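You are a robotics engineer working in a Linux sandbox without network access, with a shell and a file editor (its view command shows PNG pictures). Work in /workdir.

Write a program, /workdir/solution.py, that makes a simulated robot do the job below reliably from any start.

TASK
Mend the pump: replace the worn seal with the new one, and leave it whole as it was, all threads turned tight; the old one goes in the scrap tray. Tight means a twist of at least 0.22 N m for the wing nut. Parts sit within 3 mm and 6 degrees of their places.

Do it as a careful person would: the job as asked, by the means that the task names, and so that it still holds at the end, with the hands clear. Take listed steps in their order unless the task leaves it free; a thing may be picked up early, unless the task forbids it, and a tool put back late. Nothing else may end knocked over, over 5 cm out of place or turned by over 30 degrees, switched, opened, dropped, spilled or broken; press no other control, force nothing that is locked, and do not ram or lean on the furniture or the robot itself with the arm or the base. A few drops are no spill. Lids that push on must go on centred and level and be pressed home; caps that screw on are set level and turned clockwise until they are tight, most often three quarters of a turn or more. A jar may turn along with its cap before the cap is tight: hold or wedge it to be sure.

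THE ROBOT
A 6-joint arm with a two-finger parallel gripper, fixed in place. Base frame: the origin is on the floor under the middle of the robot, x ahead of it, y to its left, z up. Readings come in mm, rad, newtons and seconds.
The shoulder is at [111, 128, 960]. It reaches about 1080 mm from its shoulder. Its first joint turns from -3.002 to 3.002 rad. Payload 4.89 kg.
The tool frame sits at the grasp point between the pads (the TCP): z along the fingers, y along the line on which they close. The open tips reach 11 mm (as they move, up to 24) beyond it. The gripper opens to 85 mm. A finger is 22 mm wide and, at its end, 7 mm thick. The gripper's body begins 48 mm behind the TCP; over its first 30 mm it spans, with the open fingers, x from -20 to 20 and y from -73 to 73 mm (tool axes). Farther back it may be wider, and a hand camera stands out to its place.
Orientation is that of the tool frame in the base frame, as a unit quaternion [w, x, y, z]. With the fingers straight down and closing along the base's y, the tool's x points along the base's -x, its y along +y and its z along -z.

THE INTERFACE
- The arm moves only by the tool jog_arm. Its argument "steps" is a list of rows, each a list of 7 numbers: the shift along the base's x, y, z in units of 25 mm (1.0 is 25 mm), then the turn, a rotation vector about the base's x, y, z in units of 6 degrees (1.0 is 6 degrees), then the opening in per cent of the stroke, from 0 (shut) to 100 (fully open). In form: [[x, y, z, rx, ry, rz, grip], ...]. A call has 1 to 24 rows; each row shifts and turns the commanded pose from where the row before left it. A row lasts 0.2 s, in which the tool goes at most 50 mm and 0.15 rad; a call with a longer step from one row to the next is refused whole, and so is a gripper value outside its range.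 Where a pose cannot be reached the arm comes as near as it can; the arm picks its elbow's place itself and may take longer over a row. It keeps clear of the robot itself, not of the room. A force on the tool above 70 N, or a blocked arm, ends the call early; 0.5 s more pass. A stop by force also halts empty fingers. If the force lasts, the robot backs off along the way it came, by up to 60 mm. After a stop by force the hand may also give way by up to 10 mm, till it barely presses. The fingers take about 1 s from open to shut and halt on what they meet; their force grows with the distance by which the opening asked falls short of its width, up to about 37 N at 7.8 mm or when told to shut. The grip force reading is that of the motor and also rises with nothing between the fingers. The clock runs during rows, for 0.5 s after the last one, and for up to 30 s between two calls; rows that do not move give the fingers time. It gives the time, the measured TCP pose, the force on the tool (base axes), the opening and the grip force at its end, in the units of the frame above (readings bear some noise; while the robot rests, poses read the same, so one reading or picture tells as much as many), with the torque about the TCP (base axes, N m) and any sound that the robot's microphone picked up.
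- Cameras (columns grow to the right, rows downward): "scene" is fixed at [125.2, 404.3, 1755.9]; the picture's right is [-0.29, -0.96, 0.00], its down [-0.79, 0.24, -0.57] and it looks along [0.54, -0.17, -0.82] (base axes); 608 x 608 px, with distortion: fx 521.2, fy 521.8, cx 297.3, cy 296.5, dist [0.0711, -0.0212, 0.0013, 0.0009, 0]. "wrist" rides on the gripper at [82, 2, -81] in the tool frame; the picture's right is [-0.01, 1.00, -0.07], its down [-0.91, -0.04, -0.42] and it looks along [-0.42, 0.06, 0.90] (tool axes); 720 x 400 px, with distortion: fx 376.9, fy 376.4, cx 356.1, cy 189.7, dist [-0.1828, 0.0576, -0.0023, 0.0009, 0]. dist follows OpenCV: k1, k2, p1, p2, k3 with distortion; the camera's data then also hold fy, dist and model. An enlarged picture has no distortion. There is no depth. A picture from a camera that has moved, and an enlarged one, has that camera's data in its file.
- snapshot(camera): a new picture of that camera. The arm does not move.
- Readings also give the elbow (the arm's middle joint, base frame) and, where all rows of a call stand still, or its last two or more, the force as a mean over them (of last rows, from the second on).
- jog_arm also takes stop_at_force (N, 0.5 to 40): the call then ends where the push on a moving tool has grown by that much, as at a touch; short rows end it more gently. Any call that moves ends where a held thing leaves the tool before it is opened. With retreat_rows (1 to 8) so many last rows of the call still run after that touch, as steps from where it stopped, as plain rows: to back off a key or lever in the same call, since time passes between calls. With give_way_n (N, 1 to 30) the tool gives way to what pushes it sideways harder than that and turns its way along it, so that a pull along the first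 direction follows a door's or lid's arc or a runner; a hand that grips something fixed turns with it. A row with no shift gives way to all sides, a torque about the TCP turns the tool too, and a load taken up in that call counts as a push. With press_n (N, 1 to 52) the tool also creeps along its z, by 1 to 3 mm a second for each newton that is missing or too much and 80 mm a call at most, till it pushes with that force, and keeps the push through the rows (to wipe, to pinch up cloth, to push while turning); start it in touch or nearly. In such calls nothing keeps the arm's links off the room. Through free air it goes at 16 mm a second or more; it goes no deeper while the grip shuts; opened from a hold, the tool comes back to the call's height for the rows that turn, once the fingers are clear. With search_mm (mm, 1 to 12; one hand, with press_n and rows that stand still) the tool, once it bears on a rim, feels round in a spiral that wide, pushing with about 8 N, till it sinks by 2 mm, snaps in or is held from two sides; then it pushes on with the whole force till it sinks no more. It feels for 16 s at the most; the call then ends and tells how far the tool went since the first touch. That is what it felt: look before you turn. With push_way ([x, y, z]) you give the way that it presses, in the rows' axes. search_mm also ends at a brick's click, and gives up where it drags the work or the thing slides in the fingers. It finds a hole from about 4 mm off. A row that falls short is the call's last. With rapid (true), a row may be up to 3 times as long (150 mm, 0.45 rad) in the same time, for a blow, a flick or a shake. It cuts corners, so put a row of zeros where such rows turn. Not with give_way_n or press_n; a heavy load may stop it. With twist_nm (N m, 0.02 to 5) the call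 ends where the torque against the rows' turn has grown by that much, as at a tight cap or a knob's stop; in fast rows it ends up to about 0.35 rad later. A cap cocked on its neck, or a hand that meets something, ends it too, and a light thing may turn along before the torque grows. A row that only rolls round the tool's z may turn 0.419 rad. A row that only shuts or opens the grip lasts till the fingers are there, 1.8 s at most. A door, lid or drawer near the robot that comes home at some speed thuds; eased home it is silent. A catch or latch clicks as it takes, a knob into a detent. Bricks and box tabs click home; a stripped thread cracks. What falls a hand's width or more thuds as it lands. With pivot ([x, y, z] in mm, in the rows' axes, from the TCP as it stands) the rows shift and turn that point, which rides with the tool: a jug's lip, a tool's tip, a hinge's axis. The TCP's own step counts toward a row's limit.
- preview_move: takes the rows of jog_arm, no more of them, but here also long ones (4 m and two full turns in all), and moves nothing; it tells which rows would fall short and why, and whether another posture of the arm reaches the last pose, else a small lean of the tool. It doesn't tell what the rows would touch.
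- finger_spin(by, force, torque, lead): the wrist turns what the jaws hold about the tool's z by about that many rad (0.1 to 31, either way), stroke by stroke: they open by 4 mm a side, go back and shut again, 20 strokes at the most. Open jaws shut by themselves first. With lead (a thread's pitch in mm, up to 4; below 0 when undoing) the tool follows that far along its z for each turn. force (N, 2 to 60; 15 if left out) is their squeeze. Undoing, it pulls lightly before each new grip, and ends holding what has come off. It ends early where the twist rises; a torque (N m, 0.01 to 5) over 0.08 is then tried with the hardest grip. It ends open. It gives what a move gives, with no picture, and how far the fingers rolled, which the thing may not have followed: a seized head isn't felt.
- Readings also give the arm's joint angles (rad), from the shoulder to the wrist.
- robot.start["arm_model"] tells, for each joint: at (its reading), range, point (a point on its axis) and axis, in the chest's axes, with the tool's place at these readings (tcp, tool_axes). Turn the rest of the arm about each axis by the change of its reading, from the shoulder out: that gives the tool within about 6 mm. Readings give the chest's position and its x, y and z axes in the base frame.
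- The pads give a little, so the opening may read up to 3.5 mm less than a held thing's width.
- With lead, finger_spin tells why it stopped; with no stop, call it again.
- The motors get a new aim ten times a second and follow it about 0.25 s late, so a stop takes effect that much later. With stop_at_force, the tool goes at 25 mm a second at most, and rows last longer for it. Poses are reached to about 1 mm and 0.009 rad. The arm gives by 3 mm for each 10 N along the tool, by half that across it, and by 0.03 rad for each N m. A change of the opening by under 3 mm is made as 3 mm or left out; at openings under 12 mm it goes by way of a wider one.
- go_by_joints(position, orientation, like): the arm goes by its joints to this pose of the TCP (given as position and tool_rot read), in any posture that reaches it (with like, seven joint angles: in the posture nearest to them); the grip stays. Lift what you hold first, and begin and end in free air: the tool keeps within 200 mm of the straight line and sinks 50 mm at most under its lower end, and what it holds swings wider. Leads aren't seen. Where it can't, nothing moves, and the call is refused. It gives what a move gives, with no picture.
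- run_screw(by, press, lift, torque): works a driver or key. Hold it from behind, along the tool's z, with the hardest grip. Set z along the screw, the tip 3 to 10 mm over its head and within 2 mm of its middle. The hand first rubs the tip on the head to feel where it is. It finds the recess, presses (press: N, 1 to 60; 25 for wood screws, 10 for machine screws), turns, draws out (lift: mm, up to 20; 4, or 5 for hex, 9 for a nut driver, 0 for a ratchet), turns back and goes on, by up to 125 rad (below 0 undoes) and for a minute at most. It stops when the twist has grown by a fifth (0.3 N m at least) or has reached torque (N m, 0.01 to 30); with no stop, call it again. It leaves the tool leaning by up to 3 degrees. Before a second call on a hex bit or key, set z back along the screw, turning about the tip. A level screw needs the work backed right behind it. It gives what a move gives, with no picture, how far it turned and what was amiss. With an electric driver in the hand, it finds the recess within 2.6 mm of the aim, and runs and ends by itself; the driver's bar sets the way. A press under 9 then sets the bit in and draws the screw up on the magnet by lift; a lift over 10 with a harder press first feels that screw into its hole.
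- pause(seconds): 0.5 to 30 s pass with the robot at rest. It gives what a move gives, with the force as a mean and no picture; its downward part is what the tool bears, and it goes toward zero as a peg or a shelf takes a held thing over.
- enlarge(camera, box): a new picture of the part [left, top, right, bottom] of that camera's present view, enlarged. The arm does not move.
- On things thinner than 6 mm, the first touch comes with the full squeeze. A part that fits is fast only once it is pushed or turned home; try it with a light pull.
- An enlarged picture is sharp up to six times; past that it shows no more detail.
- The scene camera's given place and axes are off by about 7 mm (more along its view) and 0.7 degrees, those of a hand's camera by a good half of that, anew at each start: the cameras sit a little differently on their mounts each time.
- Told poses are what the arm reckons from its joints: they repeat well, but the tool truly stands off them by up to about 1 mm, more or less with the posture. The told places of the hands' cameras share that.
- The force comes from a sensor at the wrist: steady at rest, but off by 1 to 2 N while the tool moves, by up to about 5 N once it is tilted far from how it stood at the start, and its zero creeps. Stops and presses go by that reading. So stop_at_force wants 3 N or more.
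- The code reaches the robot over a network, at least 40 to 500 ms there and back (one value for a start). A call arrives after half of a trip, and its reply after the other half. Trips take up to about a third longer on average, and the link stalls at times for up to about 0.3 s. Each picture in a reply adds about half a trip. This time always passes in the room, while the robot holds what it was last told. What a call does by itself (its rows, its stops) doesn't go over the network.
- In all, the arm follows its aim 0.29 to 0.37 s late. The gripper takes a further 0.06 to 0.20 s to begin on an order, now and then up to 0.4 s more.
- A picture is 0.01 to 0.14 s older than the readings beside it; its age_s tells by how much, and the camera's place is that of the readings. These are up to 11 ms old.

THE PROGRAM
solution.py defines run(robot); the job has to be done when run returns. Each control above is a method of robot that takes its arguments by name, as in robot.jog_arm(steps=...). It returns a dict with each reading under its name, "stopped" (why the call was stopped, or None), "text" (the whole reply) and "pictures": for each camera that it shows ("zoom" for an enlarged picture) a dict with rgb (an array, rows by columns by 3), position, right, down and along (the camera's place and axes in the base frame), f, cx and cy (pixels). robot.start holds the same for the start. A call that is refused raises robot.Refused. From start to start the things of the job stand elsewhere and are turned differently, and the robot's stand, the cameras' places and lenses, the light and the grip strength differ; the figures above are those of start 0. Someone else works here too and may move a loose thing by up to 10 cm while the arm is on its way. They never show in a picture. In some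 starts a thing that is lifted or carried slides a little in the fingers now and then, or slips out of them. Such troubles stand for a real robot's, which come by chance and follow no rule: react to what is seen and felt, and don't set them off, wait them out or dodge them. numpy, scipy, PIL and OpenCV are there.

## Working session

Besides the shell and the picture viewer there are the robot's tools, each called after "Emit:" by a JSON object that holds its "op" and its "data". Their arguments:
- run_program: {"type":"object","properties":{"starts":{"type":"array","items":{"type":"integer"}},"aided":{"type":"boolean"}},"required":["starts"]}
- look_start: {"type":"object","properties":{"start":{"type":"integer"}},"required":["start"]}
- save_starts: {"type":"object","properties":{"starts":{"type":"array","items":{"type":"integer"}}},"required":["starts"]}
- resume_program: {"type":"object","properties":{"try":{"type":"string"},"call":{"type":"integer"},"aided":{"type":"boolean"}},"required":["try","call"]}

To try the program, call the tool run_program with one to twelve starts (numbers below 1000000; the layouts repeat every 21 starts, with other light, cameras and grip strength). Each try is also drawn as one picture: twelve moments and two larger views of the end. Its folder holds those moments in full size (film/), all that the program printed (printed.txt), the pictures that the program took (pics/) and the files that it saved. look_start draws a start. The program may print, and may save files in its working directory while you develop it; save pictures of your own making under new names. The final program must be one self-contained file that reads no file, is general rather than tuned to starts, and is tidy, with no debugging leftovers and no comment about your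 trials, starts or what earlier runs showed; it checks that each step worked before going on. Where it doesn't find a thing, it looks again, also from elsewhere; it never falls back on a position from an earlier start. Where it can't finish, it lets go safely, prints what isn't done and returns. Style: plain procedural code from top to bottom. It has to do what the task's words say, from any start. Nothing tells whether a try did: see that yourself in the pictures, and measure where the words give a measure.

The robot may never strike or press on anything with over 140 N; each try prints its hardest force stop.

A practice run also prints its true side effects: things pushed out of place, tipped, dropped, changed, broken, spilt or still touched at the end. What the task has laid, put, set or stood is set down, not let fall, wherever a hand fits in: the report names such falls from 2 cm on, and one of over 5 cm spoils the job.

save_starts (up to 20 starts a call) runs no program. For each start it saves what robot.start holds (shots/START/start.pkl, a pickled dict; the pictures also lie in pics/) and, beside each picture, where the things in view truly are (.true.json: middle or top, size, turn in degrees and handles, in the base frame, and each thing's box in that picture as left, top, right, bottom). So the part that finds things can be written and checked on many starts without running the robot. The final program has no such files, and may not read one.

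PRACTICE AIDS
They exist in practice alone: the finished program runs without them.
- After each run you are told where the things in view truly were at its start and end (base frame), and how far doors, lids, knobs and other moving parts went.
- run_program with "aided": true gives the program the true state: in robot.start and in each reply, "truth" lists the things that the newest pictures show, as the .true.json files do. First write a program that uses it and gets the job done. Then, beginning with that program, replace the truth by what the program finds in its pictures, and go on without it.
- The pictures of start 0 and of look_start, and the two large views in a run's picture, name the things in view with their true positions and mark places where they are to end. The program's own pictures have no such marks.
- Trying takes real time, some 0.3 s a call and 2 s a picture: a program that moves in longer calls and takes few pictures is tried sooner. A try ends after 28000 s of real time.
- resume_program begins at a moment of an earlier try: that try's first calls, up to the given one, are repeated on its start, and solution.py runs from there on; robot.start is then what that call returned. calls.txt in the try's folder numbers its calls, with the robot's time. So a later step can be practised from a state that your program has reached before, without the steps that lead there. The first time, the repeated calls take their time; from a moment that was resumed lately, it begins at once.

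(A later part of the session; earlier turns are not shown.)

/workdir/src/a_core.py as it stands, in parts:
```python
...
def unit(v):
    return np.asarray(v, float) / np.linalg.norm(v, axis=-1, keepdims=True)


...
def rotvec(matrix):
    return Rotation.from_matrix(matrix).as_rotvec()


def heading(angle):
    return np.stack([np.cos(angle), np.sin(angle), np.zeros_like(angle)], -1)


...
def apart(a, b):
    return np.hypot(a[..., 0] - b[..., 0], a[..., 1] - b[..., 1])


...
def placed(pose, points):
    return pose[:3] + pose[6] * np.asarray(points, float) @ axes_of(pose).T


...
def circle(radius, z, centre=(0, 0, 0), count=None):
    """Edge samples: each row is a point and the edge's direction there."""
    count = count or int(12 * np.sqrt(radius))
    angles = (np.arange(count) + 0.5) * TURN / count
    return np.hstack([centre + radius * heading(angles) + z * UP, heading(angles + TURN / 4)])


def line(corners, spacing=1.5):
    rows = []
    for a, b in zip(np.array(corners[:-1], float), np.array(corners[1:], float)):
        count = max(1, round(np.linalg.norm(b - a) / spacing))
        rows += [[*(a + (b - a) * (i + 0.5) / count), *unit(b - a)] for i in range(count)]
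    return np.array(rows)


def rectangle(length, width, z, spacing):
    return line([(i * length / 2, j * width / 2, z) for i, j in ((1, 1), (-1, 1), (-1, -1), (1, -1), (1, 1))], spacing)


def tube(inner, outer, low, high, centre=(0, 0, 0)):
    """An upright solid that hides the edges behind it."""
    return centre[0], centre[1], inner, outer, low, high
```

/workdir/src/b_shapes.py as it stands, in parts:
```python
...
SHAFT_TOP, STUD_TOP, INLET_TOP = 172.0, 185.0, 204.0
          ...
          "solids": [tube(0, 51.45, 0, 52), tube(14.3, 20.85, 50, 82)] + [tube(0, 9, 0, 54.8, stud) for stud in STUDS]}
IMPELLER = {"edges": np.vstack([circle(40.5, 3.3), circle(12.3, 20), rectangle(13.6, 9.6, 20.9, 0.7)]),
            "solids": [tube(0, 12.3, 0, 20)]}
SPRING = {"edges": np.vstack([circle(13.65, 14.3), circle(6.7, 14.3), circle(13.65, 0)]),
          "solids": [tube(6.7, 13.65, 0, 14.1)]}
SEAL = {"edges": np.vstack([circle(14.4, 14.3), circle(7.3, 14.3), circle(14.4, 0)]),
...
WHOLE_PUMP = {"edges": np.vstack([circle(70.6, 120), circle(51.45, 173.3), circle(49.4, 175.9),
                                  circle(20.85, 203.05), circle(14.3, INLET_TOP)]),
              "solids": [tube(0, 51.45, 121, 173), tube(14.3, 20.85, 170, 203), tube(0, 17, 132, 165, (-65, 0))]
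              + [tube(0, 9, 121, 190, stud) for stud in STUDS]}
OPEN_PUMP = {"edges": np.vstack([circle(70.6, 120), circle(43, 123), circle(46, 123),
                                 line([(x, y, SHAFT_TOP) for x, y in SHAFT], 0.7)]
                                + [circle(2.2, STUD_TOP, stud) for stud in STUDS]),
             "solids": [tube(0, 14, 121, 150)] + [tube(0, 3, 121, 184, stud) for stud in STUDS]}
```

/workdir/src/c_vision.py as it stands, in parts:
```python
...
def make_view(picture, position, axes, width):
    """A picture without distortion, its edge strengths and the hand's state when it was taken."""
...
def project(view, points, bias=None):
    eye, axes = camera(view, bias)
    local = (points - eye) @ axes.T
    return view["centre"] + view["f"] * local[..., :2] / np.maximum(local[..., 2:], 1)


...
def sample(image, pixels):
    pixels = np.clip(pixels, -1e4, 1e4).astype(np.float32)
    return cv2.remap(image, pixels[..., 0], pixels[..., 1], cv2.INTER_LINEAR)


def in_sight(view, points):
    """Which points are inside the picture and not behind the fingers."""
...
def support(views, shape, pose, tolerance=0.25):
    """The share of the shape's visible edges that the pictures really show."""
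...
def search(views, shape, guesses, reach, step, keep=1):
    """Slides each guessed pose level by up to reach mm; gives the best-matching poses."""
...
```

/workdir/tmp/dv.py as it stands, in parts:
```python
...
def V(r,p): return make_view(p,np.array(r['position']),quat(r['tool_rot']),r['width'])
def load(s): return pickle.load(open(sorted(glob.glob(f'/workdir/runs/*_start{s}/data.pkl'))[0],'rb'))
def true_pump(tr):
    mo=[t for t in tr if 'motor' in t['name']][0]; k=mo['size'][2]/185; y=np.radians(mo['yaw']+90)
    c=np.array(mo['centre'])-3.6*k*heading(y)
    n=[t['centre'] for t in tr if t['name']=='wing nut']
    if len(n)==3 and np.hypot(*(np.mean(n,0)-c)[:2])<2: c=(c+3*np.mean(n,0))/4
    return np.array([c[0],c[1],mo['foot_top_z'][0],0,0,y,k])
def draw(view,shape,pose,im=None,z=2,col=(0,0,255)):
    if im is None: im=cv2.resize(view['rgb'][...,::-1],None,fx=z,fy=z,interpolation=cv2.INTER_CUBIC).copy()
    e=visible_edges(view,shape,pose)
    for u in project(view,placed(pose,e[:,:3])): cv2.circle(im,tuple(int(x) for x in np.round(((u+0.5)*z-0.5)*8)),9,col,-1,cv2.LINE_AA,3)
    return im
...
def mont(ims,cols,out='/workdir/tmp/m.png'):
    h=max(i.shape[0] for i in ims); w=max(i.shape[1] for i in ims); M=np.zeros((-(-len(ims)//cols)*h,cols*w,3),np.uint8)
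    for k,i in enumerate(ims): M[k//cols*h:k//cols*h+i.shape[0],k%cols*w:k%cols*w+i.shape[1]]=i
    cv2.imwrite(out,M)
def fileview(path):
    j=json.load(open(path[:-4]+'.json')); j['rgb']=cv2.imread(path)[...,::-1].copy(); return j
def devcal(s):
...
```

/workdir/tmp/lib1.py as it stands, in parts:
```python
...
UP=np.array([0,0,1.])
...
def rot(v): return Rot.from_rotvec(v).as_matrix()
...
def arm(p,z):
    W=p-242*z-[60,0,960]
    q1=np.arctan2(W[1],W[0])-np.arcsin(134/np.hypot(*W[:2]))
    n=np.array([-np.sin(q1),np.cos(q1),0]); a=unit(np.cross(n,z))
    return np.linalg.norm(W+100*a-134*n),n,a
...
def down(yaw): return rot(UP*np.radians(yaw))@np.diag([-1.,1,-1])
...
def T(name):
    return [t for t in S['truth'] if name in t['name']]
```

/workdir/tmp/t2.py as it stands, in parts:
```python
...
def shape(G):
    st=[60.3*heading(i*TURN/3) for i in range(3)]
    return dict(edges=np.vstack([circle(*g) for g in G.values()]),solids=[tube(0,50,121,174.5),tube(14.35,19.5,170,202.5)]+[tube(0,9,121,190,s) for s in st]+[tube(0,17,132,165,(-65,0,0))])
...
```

View /workdir/tmp/m.png

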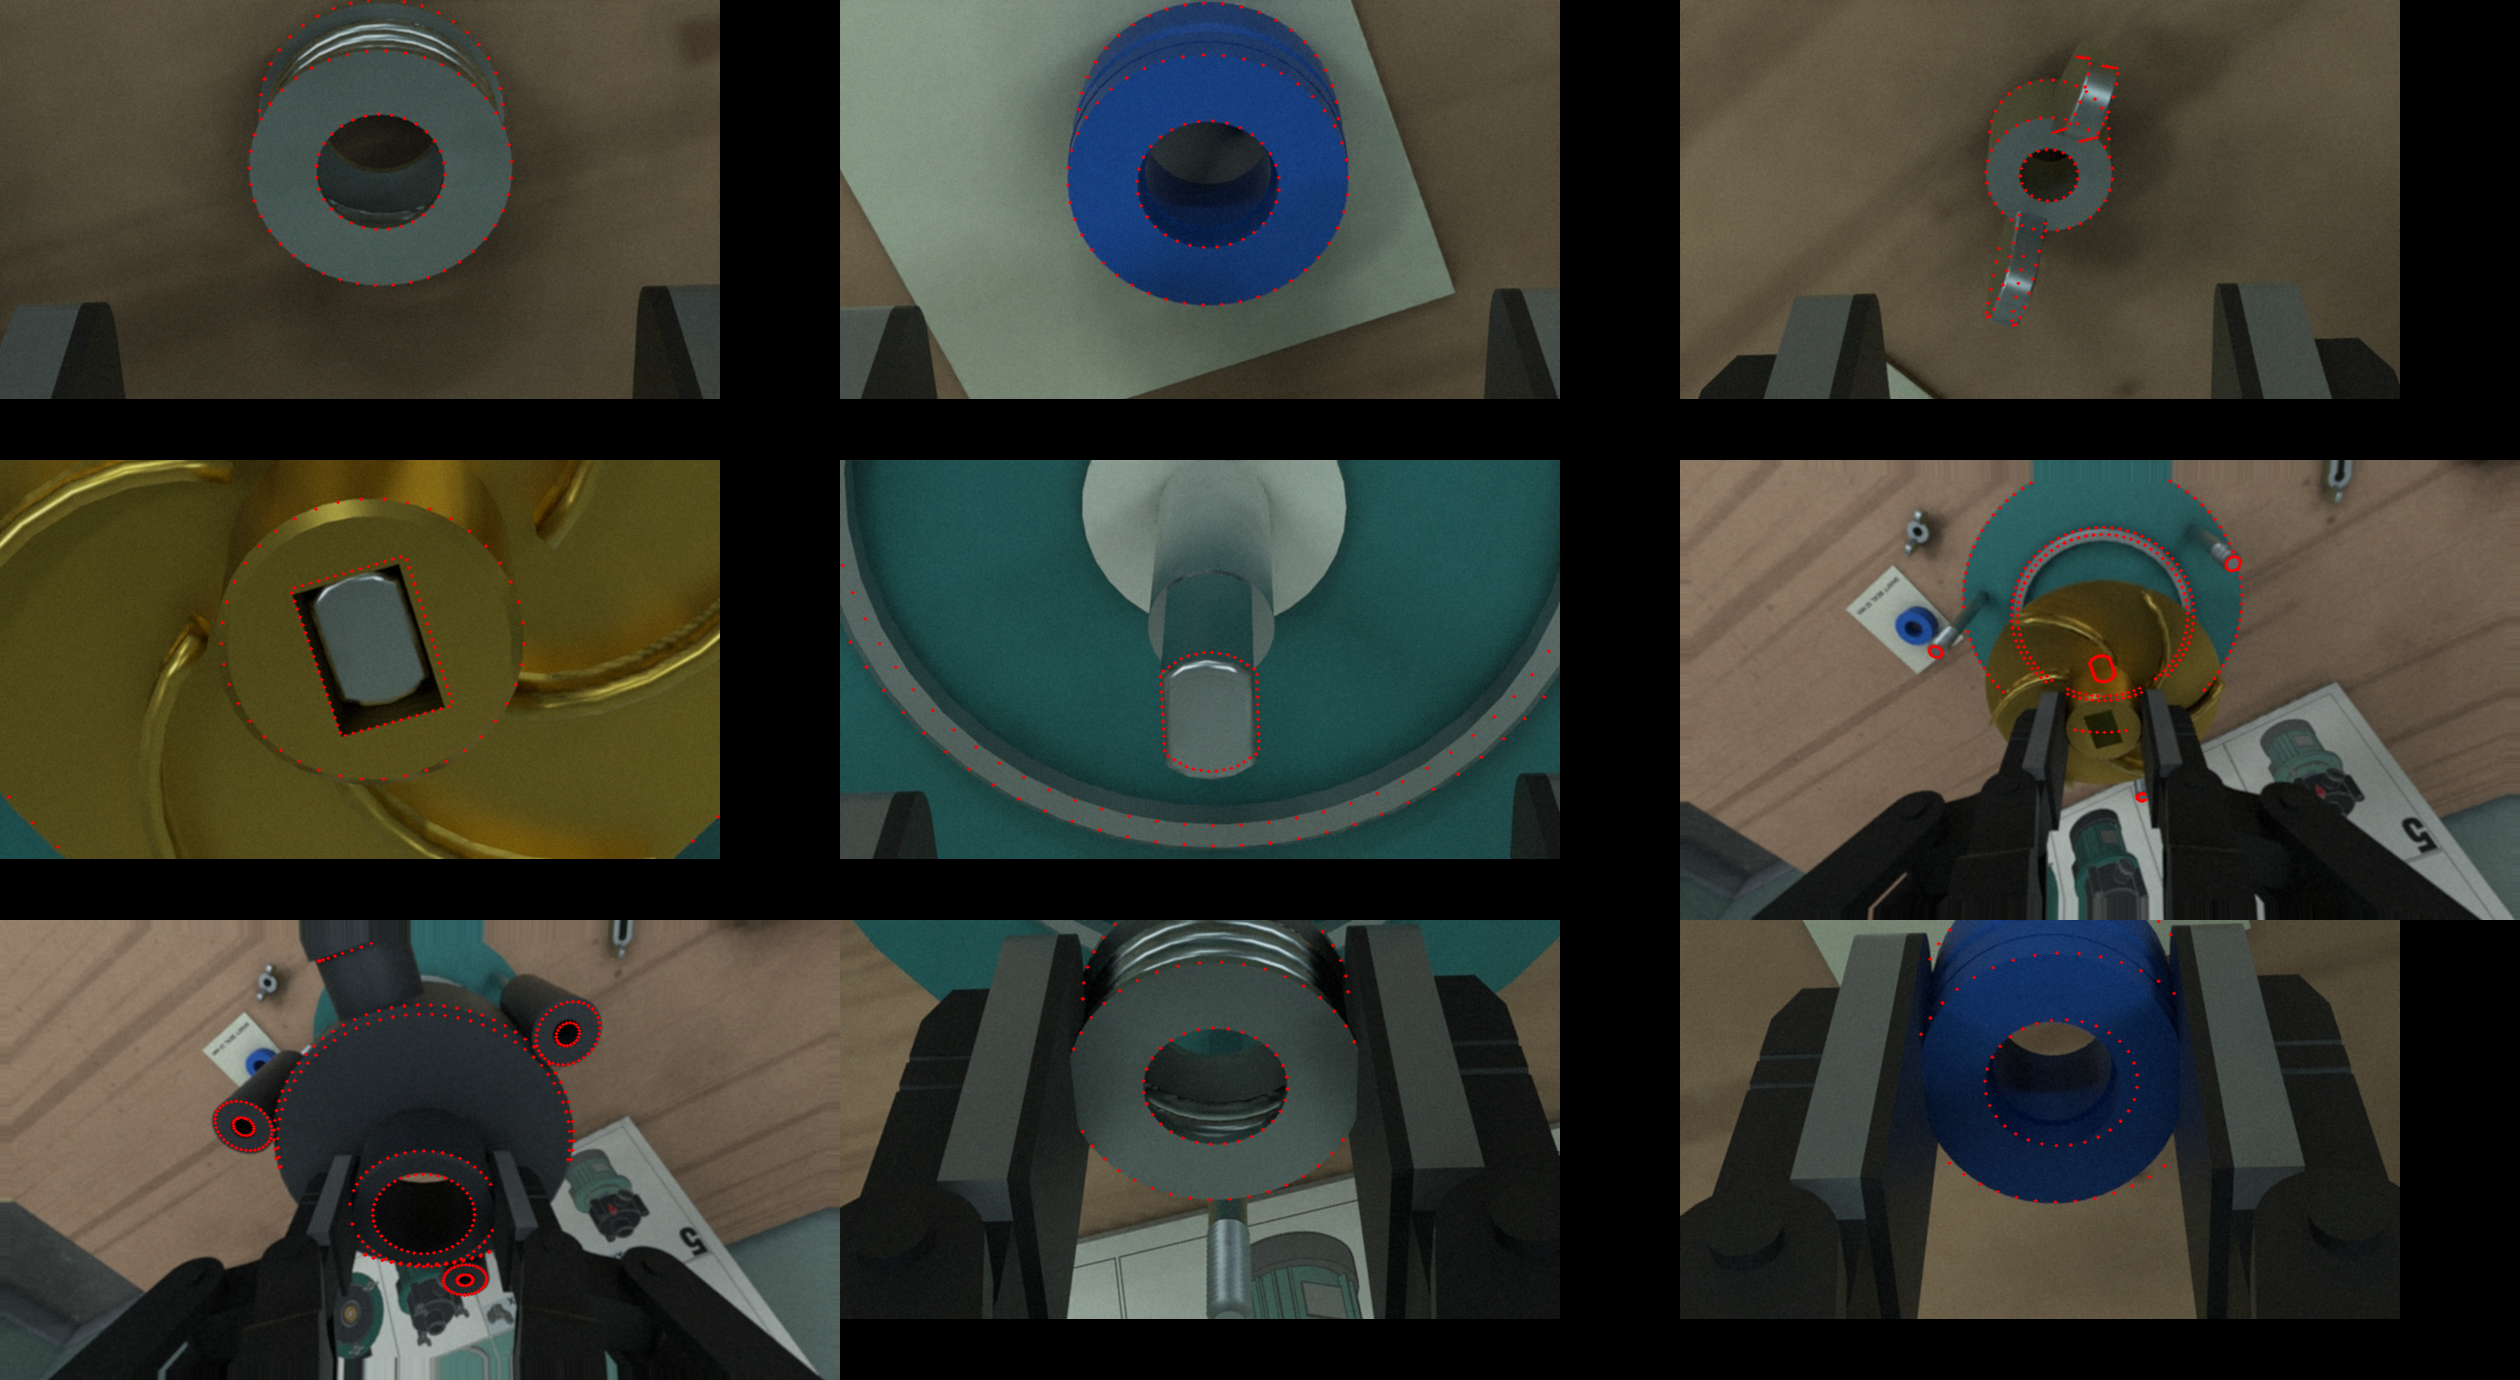

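```bash
cd /workdir && cat > tmp/t5.py <<'E'
exec(open('/workdir/tmp/dv.py').read())
p,vs=devcal(5)
v0=vs[0]; Rm=v0['axes']@v0['hand'][1]; tm=v0['axes']@(v0['hand'][0]-v0['eye'])
def FV(run,n,w=42):
    j=fileview(glob.glob(f'runs/{run}_start5/pics/{n}*.png')[0]); ax=np.array([j['right'],j['down'],j['along']])
    return make_view(j,j['position']+tm@ax,ax.T@Rm,w)
A=[FV('008',n) for n in (174,177,178,179,180,181,185,186,187)]; B=[FV('009',n) for n in (194,195,196,197,218,219,243,244)]
print([np.round(v['eye']-p[:3]).tolist() for v in A+B])
def one(name,vs,edges,z,sl=1,c=(0,0,0),k=.1,xy=.3):
    q0=p.copy(); q0[:3]=placed(p,np.array(c)+z*UP); sh=dict(edges=edges,solids=[])
    q=fit(vs,sh,q0,[xy,xy,5,0,0,0,k],sl); print(name,(q-q0)[:2],'z %.2f scale %.3f'%((q[2]-p[2])/p[6],q[6]/p[6]),'sup %.2f'%support(vs,sh,q)); return sh,q
ims=[]
r=[one('flange',A+B,circle(70.6,0),120)]
r+=[one('ring in',A+B,circle(42.3,0),124.5,.5),one('ring out',A+B,circle(45.5,0),124.3,.5),one('ring in low',A+B,circle(42,0),121,.5)]
r+=[one('shaft',A[3:6]+[A[8]]+B[1::2],line([(x,y,0) for x,y in SHAFT],.7),171.5)]
for s in STUDS: r+=[one('stud',A+B,circle(2.2,0),181.5,1.5,s,k=.1)]
one('hole',[A[3],A[5],A[8]],rectangle(13.3,9.3,0,.7),173.8); one('hub',[A[3],A[5],A[8]],circle(12.1,0),172.8,.4); one('hub2',[A[3],A[5],A[8]],circle(11.1,0),173.8,.4); one('disc',A,circle(40.5,0),156.2)
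one('seat',B[6:],circle(15.4,0),124.3); one('worn',B[4:6],circle(14.3,0),138.6,xy=0); one('spring',B[:4],circle(13.5,0),152.9)
for v in (A[1],A[3],A[4],A[8],B[1],B[7]):
    im=None
    for sh,q in r: im=draw(v,sh,q,im,z=1)
    ims.append(im[:430,:720])
mont(ims,3)
E
python3 tmp/t5.py
```

```text
[[-337.0, 359.0, 224.0], [-76.0, -5.0, 338.0], [-76.0, -5.0, 338.0], [-76.0, -5.0, 338.0], [-76.0, -5.0, 338.0], [-76.0, -5.0, 338.0], [-116.0, -5.0, 292.0], [-116.0, -5.0, 292.0], [-116.0, -5.0, 292.0], [-71.0, -24.0, 297.0], [-71.0, -24.0, 297.0], [-71.0, -24.0, 296.0], [-71.0, -24.0, 296.0], [-71.0, -24.0, 297.0], [-71.0, -25.0, 297.0], [-72.0, -23.0, 297.0], [-72.0, -23.0, 297.0]]
flange [ 0.07 -0.01] z 119.40 scale 1.002 sup 0.85
ring in [-0.18 -0.14] z 124.79 scale 1.000 sup 0.06
ring out [0.12 0.01] z 122.53 scale 0.997 sup 0.70
ring in low [0.32 0.14] z 123.60 scale 0.969 sup 0.73
shaft [0.01 0.03] z 171.34 scale 0.991 sup 0.70
stud [-0.2   0.23] z 179.95 scale 0.894 sup 0.62
stud [ 0.17 -0.25] z 183.34 scale 1.194 sup 0.63
stud [-0.03  0.24] z 184.42 scale 1.238 sup 0.75
hole [0.26 0.25] z 173.15 scale 0.956 sup 0.92
hub [-0.12  0.13] z 172.56 scale 1.030 sup 0.83
hub2 [-0.1   0.18] z 173.70 scale 1.031 sup 0.69
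disc [-0.22  0.09] z 155.07 scale 1.008 sup 0.83
seat [-0.06  0.17] z 123.09 scale 0.957 sup 0.83
worn [0. 0.] z 138.21 scale 1.009 sup 0.84
spring [-0.01  0.01] z 152.32 scale 1.005 sup 0.79
```

View /workdir/tmp/m.png

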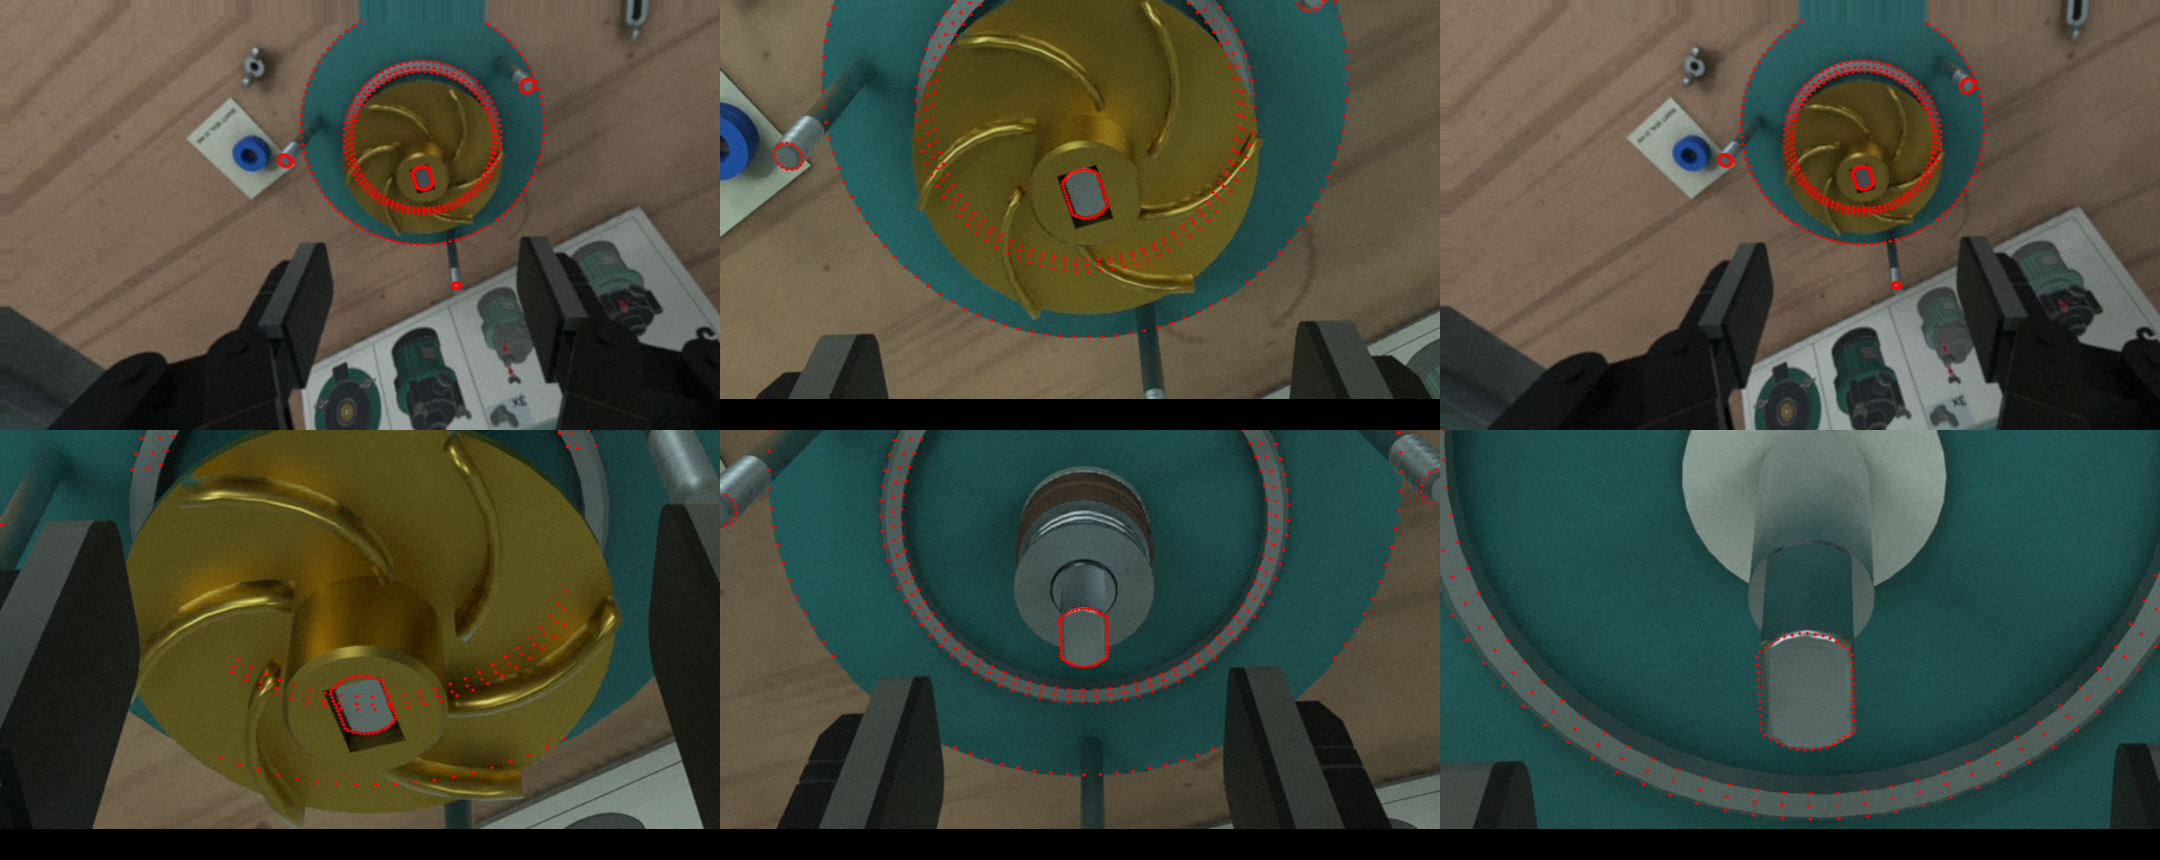

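```bash
cd /workdir && python3 - <<'E'
import json
for n in ('177_wrist','179_zoom','181_zoom'):
    print(json.load(open(f'runs/008_start5/pics/{n}.json')))
s=open('src/b_shapes.py').read()
s=s.replace("circle(40.5, 3.3), circle(12.3, 20), rectangle(13.6, 9.6, 20.9, 0.7)","circle(40.8, 2.8), circle(12.45, 20.2), rectangle(12.7, 8.9, 20.9, 0.7)").replace("tube(0, 12.3, 0, 20)","tube(0, 12.45, 0, 20)")
s=s.replace("13.65","13.55").replace("circle(6.7, 14.3)","circle(6.6, 14.3)").replace("tube(6.7,","tube(6.6,")
s=s.replace("circle(43, 123), circle(46, 123)","circle(40.7, 124.2), circle(45.35, 123.1)").replace("circle(2.2, STUD_TOP, stud)","circle(2.65, 184.3, stud)")
open('src/b_shapes.py','w').write(s)
E
cat > src/d_motion.py <<'E'

# ---------------------------------------------------------------- the arm

SHOULDER = np.array([60.0, 0.0, 960.0])
REACH, ROLL_LIMIT, FULL_OPENING = 814.0, 3.02, 85.0
# Balls (x, y, z, radius) round the hand and its camera, in the tool's axes.
HAND_BALLS = np.array([(0, side * y, z, r) for side in (1, -1) for y, z, r in ((26, 8, 13), (40, -25, 20), (48, -62, 24))]
                      + [(0, 0, z, 44) for z in (-100, -145, -190, -235, -270)] + [(80, 0, -92, 34)], float)


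def arm_plane(position, along):
    """For a tool pose: how far the arm is stretched, its plane's normal, and the tool's x at roll 0."""
    wrist = position - 242 * along - SHOULDER
    swing = np.arctan2(wrist[1], wrist[0]) - np.arcsin(134 / max(np.hypot(*wrist[:2]), 135))
    normal = heading(swing + TURN / 4)
    inward = unit(np.cross(normal, along))
    return np.linalg.norm(wrist + 100 * inward - 134 * normal), normal, inward


def roll_of(position, axes):
    inward = arm_plane(position, axes[:, 2])[2]
    return np.arctan2(np.cross(inward, axes[:, 0]) @ axes[:, 2], inward @ axes[:, 0])


def rolled(position, along, roll):
    x = rot(along * roll) @ arm_plane(position, along)[2]
    return np.column_stack([x, np.cross(along, x), along])


def pointing_down(yaw):
    return np.column_stack([heading(yaw), heading(yaw - TURN / 4), -UP])


def within_reach(position, axes):
    """These axes, leant outward just enough for the arm to reach the position."""
    for _ in range(400):
        stretch, normal, _ = arm_plane(position, axes[:, 2])
        if stretch <= REACH:
            break
        axes = rot(-0.003 * normal) @ axes
    return axes


def at_roll(position, roll):
    return rolled(position, within_reach(position, pointing_down(0.0))[:, 2], roll)


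def arm_balls(position, axes):
    _, normal, inward = arm_plane(position, axes[:, 2])
    wrist = position - 242 * axes[:, 2]
    joint = wrist + 100 * inward - 127 * normal
    links = [wrist + a * inward + b * normal for a, b in ((50, 0), (100, 0), (125, 0), (100, -45), (100, -90))]
    links += [joint - 20 * normal] + [joint + d * unit(SHOULDER - joint) for d in range(0, 300, 45)]
    return (np.vstack([position + HAND_BALLS[:, :3] @ axes.T, links]),
            np.append(HAND_BALLS[:, 3], np.full(len(links), 44)))


def note(reply):
    w, x, y, z = reply["tool_rot"]
    arm.update(position=np.array(reply["position"], float), axes=Rotation.from_quat([x, y, z, w]).as_matrix(),
               force=np.array(reply.get("mean force", reply["contact_force"]), float),
               torque=np.array(reply["wrist_torque"], float), width=reply["width"],
               roll=reply["joint angles"][6], stopped=reply.get("stopped"))


def wake(robot):
    note(robot.start)
    lens = robot.start["pictures"]["wrist"]
    arm.update(robot=robot, aim=arm["position"], aim_axes=arm["axes"], opening=FULL_OPENING, bias=np.zeros(6),
               lens=lens, mount=(np.array(lens["position"]) - arm["position"]) @ arm["axes"],
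               mount_axes=np.array([lens["right"], lens["down"], lens["along"]]) @ arm["axes"])


def row(shift=(0, 0, 0), turn=(0, 0, 0), opening=None):
    if opening is not None:
        arm["opening"] = opening
    return [*map(float, np.divide(shift, 25)), *map(float, np.degrees(turn) / 6),
            float(100 * arm["opening"] / FULL_OPENING)]


def jog(rows, **options):
    """Runs the rows and keeps track of the commanded pose. False if something stopped them."""
    for first in range(0, len(rows), 24):
        note(arm["robot"].jog_arm(steps=rows[first:first + 24], **options))
        for step in rows[first:first + 24]:
            arm["aim"] = arm["aim"] + 25 * np.array(step[:3])
            arm["aim_axes"] = rot(6 * np.radians(step[3:6])) @ arm["aim_axes"]
        arm["aim"] = arm["position"] - np.clip(0.75 * (arm["position"] - arm["aim"]), -1, 1)
        arm["aim_axes"] = rot(-np.clip(0.75 * rotvec(arm["axes"] @ arm["aim_axes"].T), -0.008, 0.008)) @ arm["axes"]
        if arm["stopped"] or "press_n" in options:
            arm["aim"][2] = arm["position"][2]
        if arm["stopped"]:
            return False
    return True


def rows_between(start, start_axes, end, end_axes, pace=40):
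    """Rows along a straight line, pace mm each at most, that keep the wrist's roll inside its range."""
    rolls = roll_of(start, start_axes), roll_of(end, end_axes)
    count = max(int(np.ceil(np.linalg.norm(end - start) / pace)), int(abs(rolls[1] - rolls[0]) / 0.2), 1)
    while True:
        frames = [rolled(start + (end - start) * t, unit(start_axes[:, 2] * (1 - t) + end_axes[:, 2] * t),
                         rolls[0] * (1 - t) + rolls[1] * t) for t in np.linspace(0, 1, count + 1)]
        turns = [rotvec(b @ a.T) for a, b in zip(frames, frames[1:])]
        if np.linalg.norm(turns, axis=1).max() < 0.148:
            return [row((end - start) / count, turn) for turn in turns]
        count += 1


def roll_rows(angle, along, pace=0.41, shift=(0, 0, 0)):
    count = max(int(np.ceil(abs(angle) / pace)), 1)
    return [row(np.divide(shift, count), along * angle / count)] * count


def move(position, axes=None, pace=40, **options):
    axes = arm["aim_axes"] if axes is None else axes
    return jog(rows_between(arm["aim"], arm["aim_axes"], position, within_reach(position, axes), pace), **options)


def rise(height, pace=40, **options):
    return move(arm["aim"] + height * UP, pace=pace, **options)


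def settle(position, axes, tolerance=0.25):
    """Moves there and corrects until the measured place is right."""
    for _ in range(4):
        move(position, axes)
        if apart(arm["position"], position) < tolerance and abs(arm["position"][2] - position[2]) < 3 * tolerance:
            break


def set_opening(opening):
    jog([row(opening=opening)])


def travel(position, axes, hanging=25):
    """Goes up, across above everything on the table, and down. What the hand holds hangs that far below the TCP."""
    height = max(work["top"] + hanging + 22, position[2])
    if apart(arm["aim"], position) > 15 or np.linalg.norm(rotvec(axes @ arm["aim_axes"].T)) > 0.35:
        if arm["aim"][2] < height - 8:
            move(np.append(arm["aim"][:2], min(height, work["top"] + hanging + 22)))
        if height > position[2]:
            move(np.append(position[:2], height), axes)
    move(position, axes)


def snapshot():
    picture = arm["robot"].snapshot(camera="wrist")["pictures"]["wrist"]
    return make_view(picture, arm["position"], arm["axes"], arm["width"])


def close_up(point, radius):
    """An enlarged picture of the ball of that radius round the point."""
    lens = arm["lens"]
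    local = arm["mount_axes"] @ ((point - arm["position"]) @ arm["axes"] - arm["mount"])
    flat = local[:2] / local[2]
    size = np.array(np.shape(lens["rgb"])[1::-1])
    middle = np.array([lens["cx"], lens["cy"]]) + lens["f"] * flat * (1 + lens.get("dist", [0])[0] * min(flat @ flat, 1))
    half = np.clip(radius * lens["f"] / local[2], size[1] / 10, size[1] / 2 - 1)
    middle = np.clip(middle, half, size - half)
    reply = arm["robot"].enlarge(camera="wrist", box=[int(v) for v in (*(middle - half), *(middle + half))])
    return make_view(reply["pictures"]["zoom"], arm["position"], arm["axes"], arm["width"])

E
cat > src/e_survey.py <<'E'

# ---------------------------------------------------------------- the table

CELL = 4.0
GRID = np.stack(np.meshgrid(np.arange(100, 1300, CELL), np.arange(-900, 1100, CELL), [0.0], indexing="ij"), -1)[:, :, 0]
BENCH_HEIGHTS = np.arange(700.0, 781.0, 10.0)


def is_red(rgb):
    return (rgb[..., 0] > 1.85 * rgb[..., 1] + 4) & (rgb[..., 0] > 1.5 * rgb[..., 2] + 4)


def is_blue(rgb):
    return (rgb[..., 2] > 1.7 * rgb[..., 0] + 8) & (rgb[..., 2] > 1.25 * rgb[..., 1] + 4)


def is_teal(rgb):
    return (np.minimum(rgb[..., 1], 1.25 * rgb[..., 2]) > 1.4 * rgb[..., 0] + 3) & ~is_blue(rgb)


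def from_above(view, z):
    """The view laid onto the level grid at height z, and where it is valid."""
    return sample(view["rgb"], project(view, GRID + z * UP)).astype(np.float32), in_sight(view, GRID + z * UP)


def ring_mean(image, inner, outer):
    span = np.arange(-int(outer / CELL), int(outer / CELL) + 1) * CELL
    radius = np.hypot(span, span[:, None])
    kernel = ((radius >= inner) & (radius <= outer)).astype(np.float32)
    return cv2.filter2D(image.astype(np.float32), -1, kernel / kernel.sum())


def peaks(score, count, spacing, least):
    score, found = score.copy(), []
    while len(found) < count and score.max() > least:
        found.append(GRID[np.unravel_index(score.argmax(), score.shape)].copy())
        score[apart(GRID, found[-1]) < spacing] = least
    return found


def sweep(azimuths, radius=600):
    views = []
    for azimuth in azimuths:
        position = SHOULDER + radius * heading(azimuth) + 220 * UP
        move(position, rot(0.1 * heading(azimuth - TURN / 4)) @ pointing_down(azimuth + np.pi))
        views.append(snapshot())
    return views


def spot_pump(views):
    """Rough poses of what looks like the pump, a dark disc over a teal flange, the likeliest first."""
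    level = BENCH_HEIGHTS.mean()
    likeness = np.zeros(GRID.shape[:2])
    for view in views:
        rgb, seen = from_above(view, level + 170)
        dark = seen & (rgb.max(2) < 0.6 * np.percentile(view["rgb"].max(2), 85)) & (rgb.max(2) < 1.5 * rgb.min(2) + 8)
        rgb, seen = from_above(view, level + 115)
        likeness += ring_mean(dark, 0, 45) ** 2 * np.minimum(ring_mean(seen & is_teal(rgb), 48, 75), 0.25)
    found = []
    for place in peaks(likeness, 3, 80, 0.03):
        near = sorted(views, key=lambda view: apart(view["eye"], place))[:3]
        guesses = [np.array([*place[:2], z, 0, 0, 0, scale]) for z in BENCH_HEIGHTS for scale in (0.86, 0.92, 0.98, 1.05)]
        pose = fit(near, WHOLE_PUMP, search(near, WHOLE_PUMP, guesses, 30, 3)[0], [5, 5, 10, 0, 0, 0, 0.04], 5)
        found.append((support(near, WHOLE_PUMP, pose, 1.5), pose))
    return [pose for _, pose in sorted(found, key=lambda item: -item[0])]


def spot_tray(views):
    """The middle of the red tray's floor, or None."""
    best, place = 0.45, None
    for view in views:
        rgb, seen = from_above(view, work["table"] + 20)
        red = (seen & is_red(rgb) & (apart(GRID, work["pump"]) < 650)).astype(np.uint8)
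        for outline in cv2.findContours(cv2.morphologyEx(red, cv2.MORPH_OPEN, np.ones((2, 2))), cv2.RETR_EXTERNAL,
                                        cv2.CHAIN_APPROX_SIMPLE)[0]:
            (column, line_), sides, _ = cv2.minAreaRect(outline)
            match = (cv2.contourArea(outline) / max(sides[0] * sides[1], 1)
                     - np.abs(np.sort(sides) * CELL / [95, 125] - 1).sum())
            if match > best:
                best, place = match, GRID[round(line_), round(column)] + (work["table"] + 4) * UP
    return place


def spot_blue(views):
    """Places of blue patches of the seal's size, the likeliest first."""
    likeness = np.zeros(GRID.shape[:2])
    for view in views:
        rgb, seen = from_above(view, work["table"] + 10)
        blue = seen & is_blue(rgb)
        likeness += np.maximum(ring_mean(blue, 0, 14) - 2 * ring_mean(blue, 22, 32), 0)
    return peaks(likeness * (apart(GRID, work["pump"]) < 550), 3, 40, 0.25)


def bare_table(views):
    """The cells that have the table top's colour in every view that shows them."""
    bare, count = np.ones(GRID.shape[:2], bool), np.zeros(GRID.shape[:2])
    laid = [from_above(view, work["table"]) for view in views]
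    tints = [np.diff(np.log(cv2.medianBlur(rgb, 3) + 10), axis=2) for rgb, _ in laid]
    near = apart(GRID, work["pump"]) < 220
    samples = np.vstack([tint[seen & near] for tint, (_, seen) in zip(tints, laid)])
    wood = np.median(samples[samples.sum(1) < np.median(samples.sum(1))], axis=0)
    for tint, (_, seen) in zip(tints, laid):
        bare &= ~seen | (np.linalg.norm(tint - wood, axis=2) < 0.07 + 0.2 * np.linalg.norm(wood))
        count += seen
    labels, _ = ndimage.label(ndimage.binary_opening(ndimage.binary_closing(bare & (count > 1)), iterations=3))
    return labels == 1 + np.bincount(labels.ravel(), minlength=2)[1:].argmax()

E
cat > tmp/t6.py <<'E'
exec(open('/workdir/tmp/dv.py').read())
ims=[]
for s in range(12):
    D=load(s); vs=[V(*x) for x in D['survey']]; tr=D['start']['truth']; t=true_pump(tr); arm['bias']=np.zeros(6)
    t0=time.time(); c=spot_pump(vs[1:]); t1=time.time()-t0
    sup=[round(support(vs[1:],WHOLE_PUMP,q,1.5),2) for q in c]
    p,_=devcal(s); work.update(pump=p,table=p[2])
    tray=spot_tray(vs); bl=spot_blue(vs); bare=bare_table(vs)
    tt=[x for x in tr if x['name']=='tray'][0]['top']; ts=np.array([x for x in tr if x['name']=='new seal'][0]['centre'])
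    print(s,(c[0]-t)[[0,1,2,6]],np.array(sup),'%.1fs'%t1,'tray',None if tray is None else tray-tt,'seal',[round(apart(b,ts)) for b in bl])
    L=[from_above(v,p[2]) for v in vs]; im=(sum(a*b[...,None] for a,b in L)/np.maximum(sum(b*1. for a,b in L),1)[...,None]).astype(np.uint8)[...,::-1].copy()
    cv2.drawContours(im,cv2.findContours(bare.astype(np.uint8),cv2.RETR_LIST,1)[0],-1,(0,0,255),1); im[abs(apart(GRID,SHOULDER)-850)<2]=255
    ims.append(im[::-1,::-1][10:260,30:460])
mont(ims,4)
E
python3 tmp/t6.py
```

```text
{'position': [800.6, 229.8, 1079.4], 'right': [-0.0856, 0.9964, 0.0008], 'down': [0.8637, 0.0739, 0.4985], 'along': [0.4966, 0.0434, -0.8669], 'f': 389.6, 'cx': 364.0, 'cy': 195.6, 'fy': 389.1, 'dist': [-0.1546, 0.0418, 0.0005, 0.0001, 0], 'model': 'radial', 'age_s': 0.022}
{'position': [800.5, 229.9, 1079.4], 'right': [-0.0862, 0.9963, 0.0003], 'down': [0.8635, 0.0746, 0.4988], 'along': [0.4969, 0.0432, -0.8667], 'f': 840.9, 'cx': 368.9, 'cy': 297.1, 'age_s': 0.025}
{'position': [800.6, 229.8, 1079.4], 'right': [-0.0863, 0.9963, 0.0001], 'down': [0.8634, 0.0748, 0.499], 'along': [0.4971, 0.0431, -0.8666], 'f': 2259.0, 'cx': 377.5, 'cy': 459.9, 'age_s': 0.025}
0 [-0.96 -2.75  8.28 -0.  ] [0.87 0.32 0.31] 2.3s tray [ 2.    2.   -0.05] seal [4, 799]
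1 [ 8.07  0.17 -1.77  0.  ] [0.85 0.38 0.23] 2.0s tray [3.  3.  1.3] seal [1]
2 [ 0.19  3.19  6.14 -0.01] [0.82 0.27 0.15] 1.7s tray [4.  5.  0.9] seal [3]
3 [-9.16 -6.26  4.22 -0.02] [0.82 0.39 0.29] 2.4s tray [1.   3.   0.32] seal [2]
4 [ 4.71  1.11 -7.46 -0.  ] [0.77 0.21 0.14] 1.8s tray [2.   3.   0.21] seal [1, 824]
5 [-7.26 -2.7   0.75 -0.02] [0.82 0.39 0.29] 2.4s tray [-2.    2.    0.28] seal [1]
6 [ 5.19  0.65 -5.57  0.02] [0.54 0.22 0.19] 1.8s tray [-1.    2.    0.25] seal [2, 896]
7 [ 3.75  0.34 -2.78  0.02] [0.61 0.3  0.25] 2.5s tray [0.   4.   0.03] seal [3]
8 [-2.   -1.52  6.88 -0.01] [0.72 0.3  0.21] 2.5s tray [2.   3.   1.25] seal [3]
9 [ 0.39  0.96 -2.27 -0.  ] [0.83 0.33 0.27] 2.5s tray [1.   0.   0.37] seal [1, 823]
10 [ 10.44   5.1  -10.07   0.01] [0.77 0.32 0.28] 2.3s tray [ 4.    1.   -0.56] seal [2]
11 [ 6.7   0.62 -7.29  0.01] [0.65 0.36 0.34] 2.6s tray [2.   3.   0.85] seal [1, 618, 683]
```

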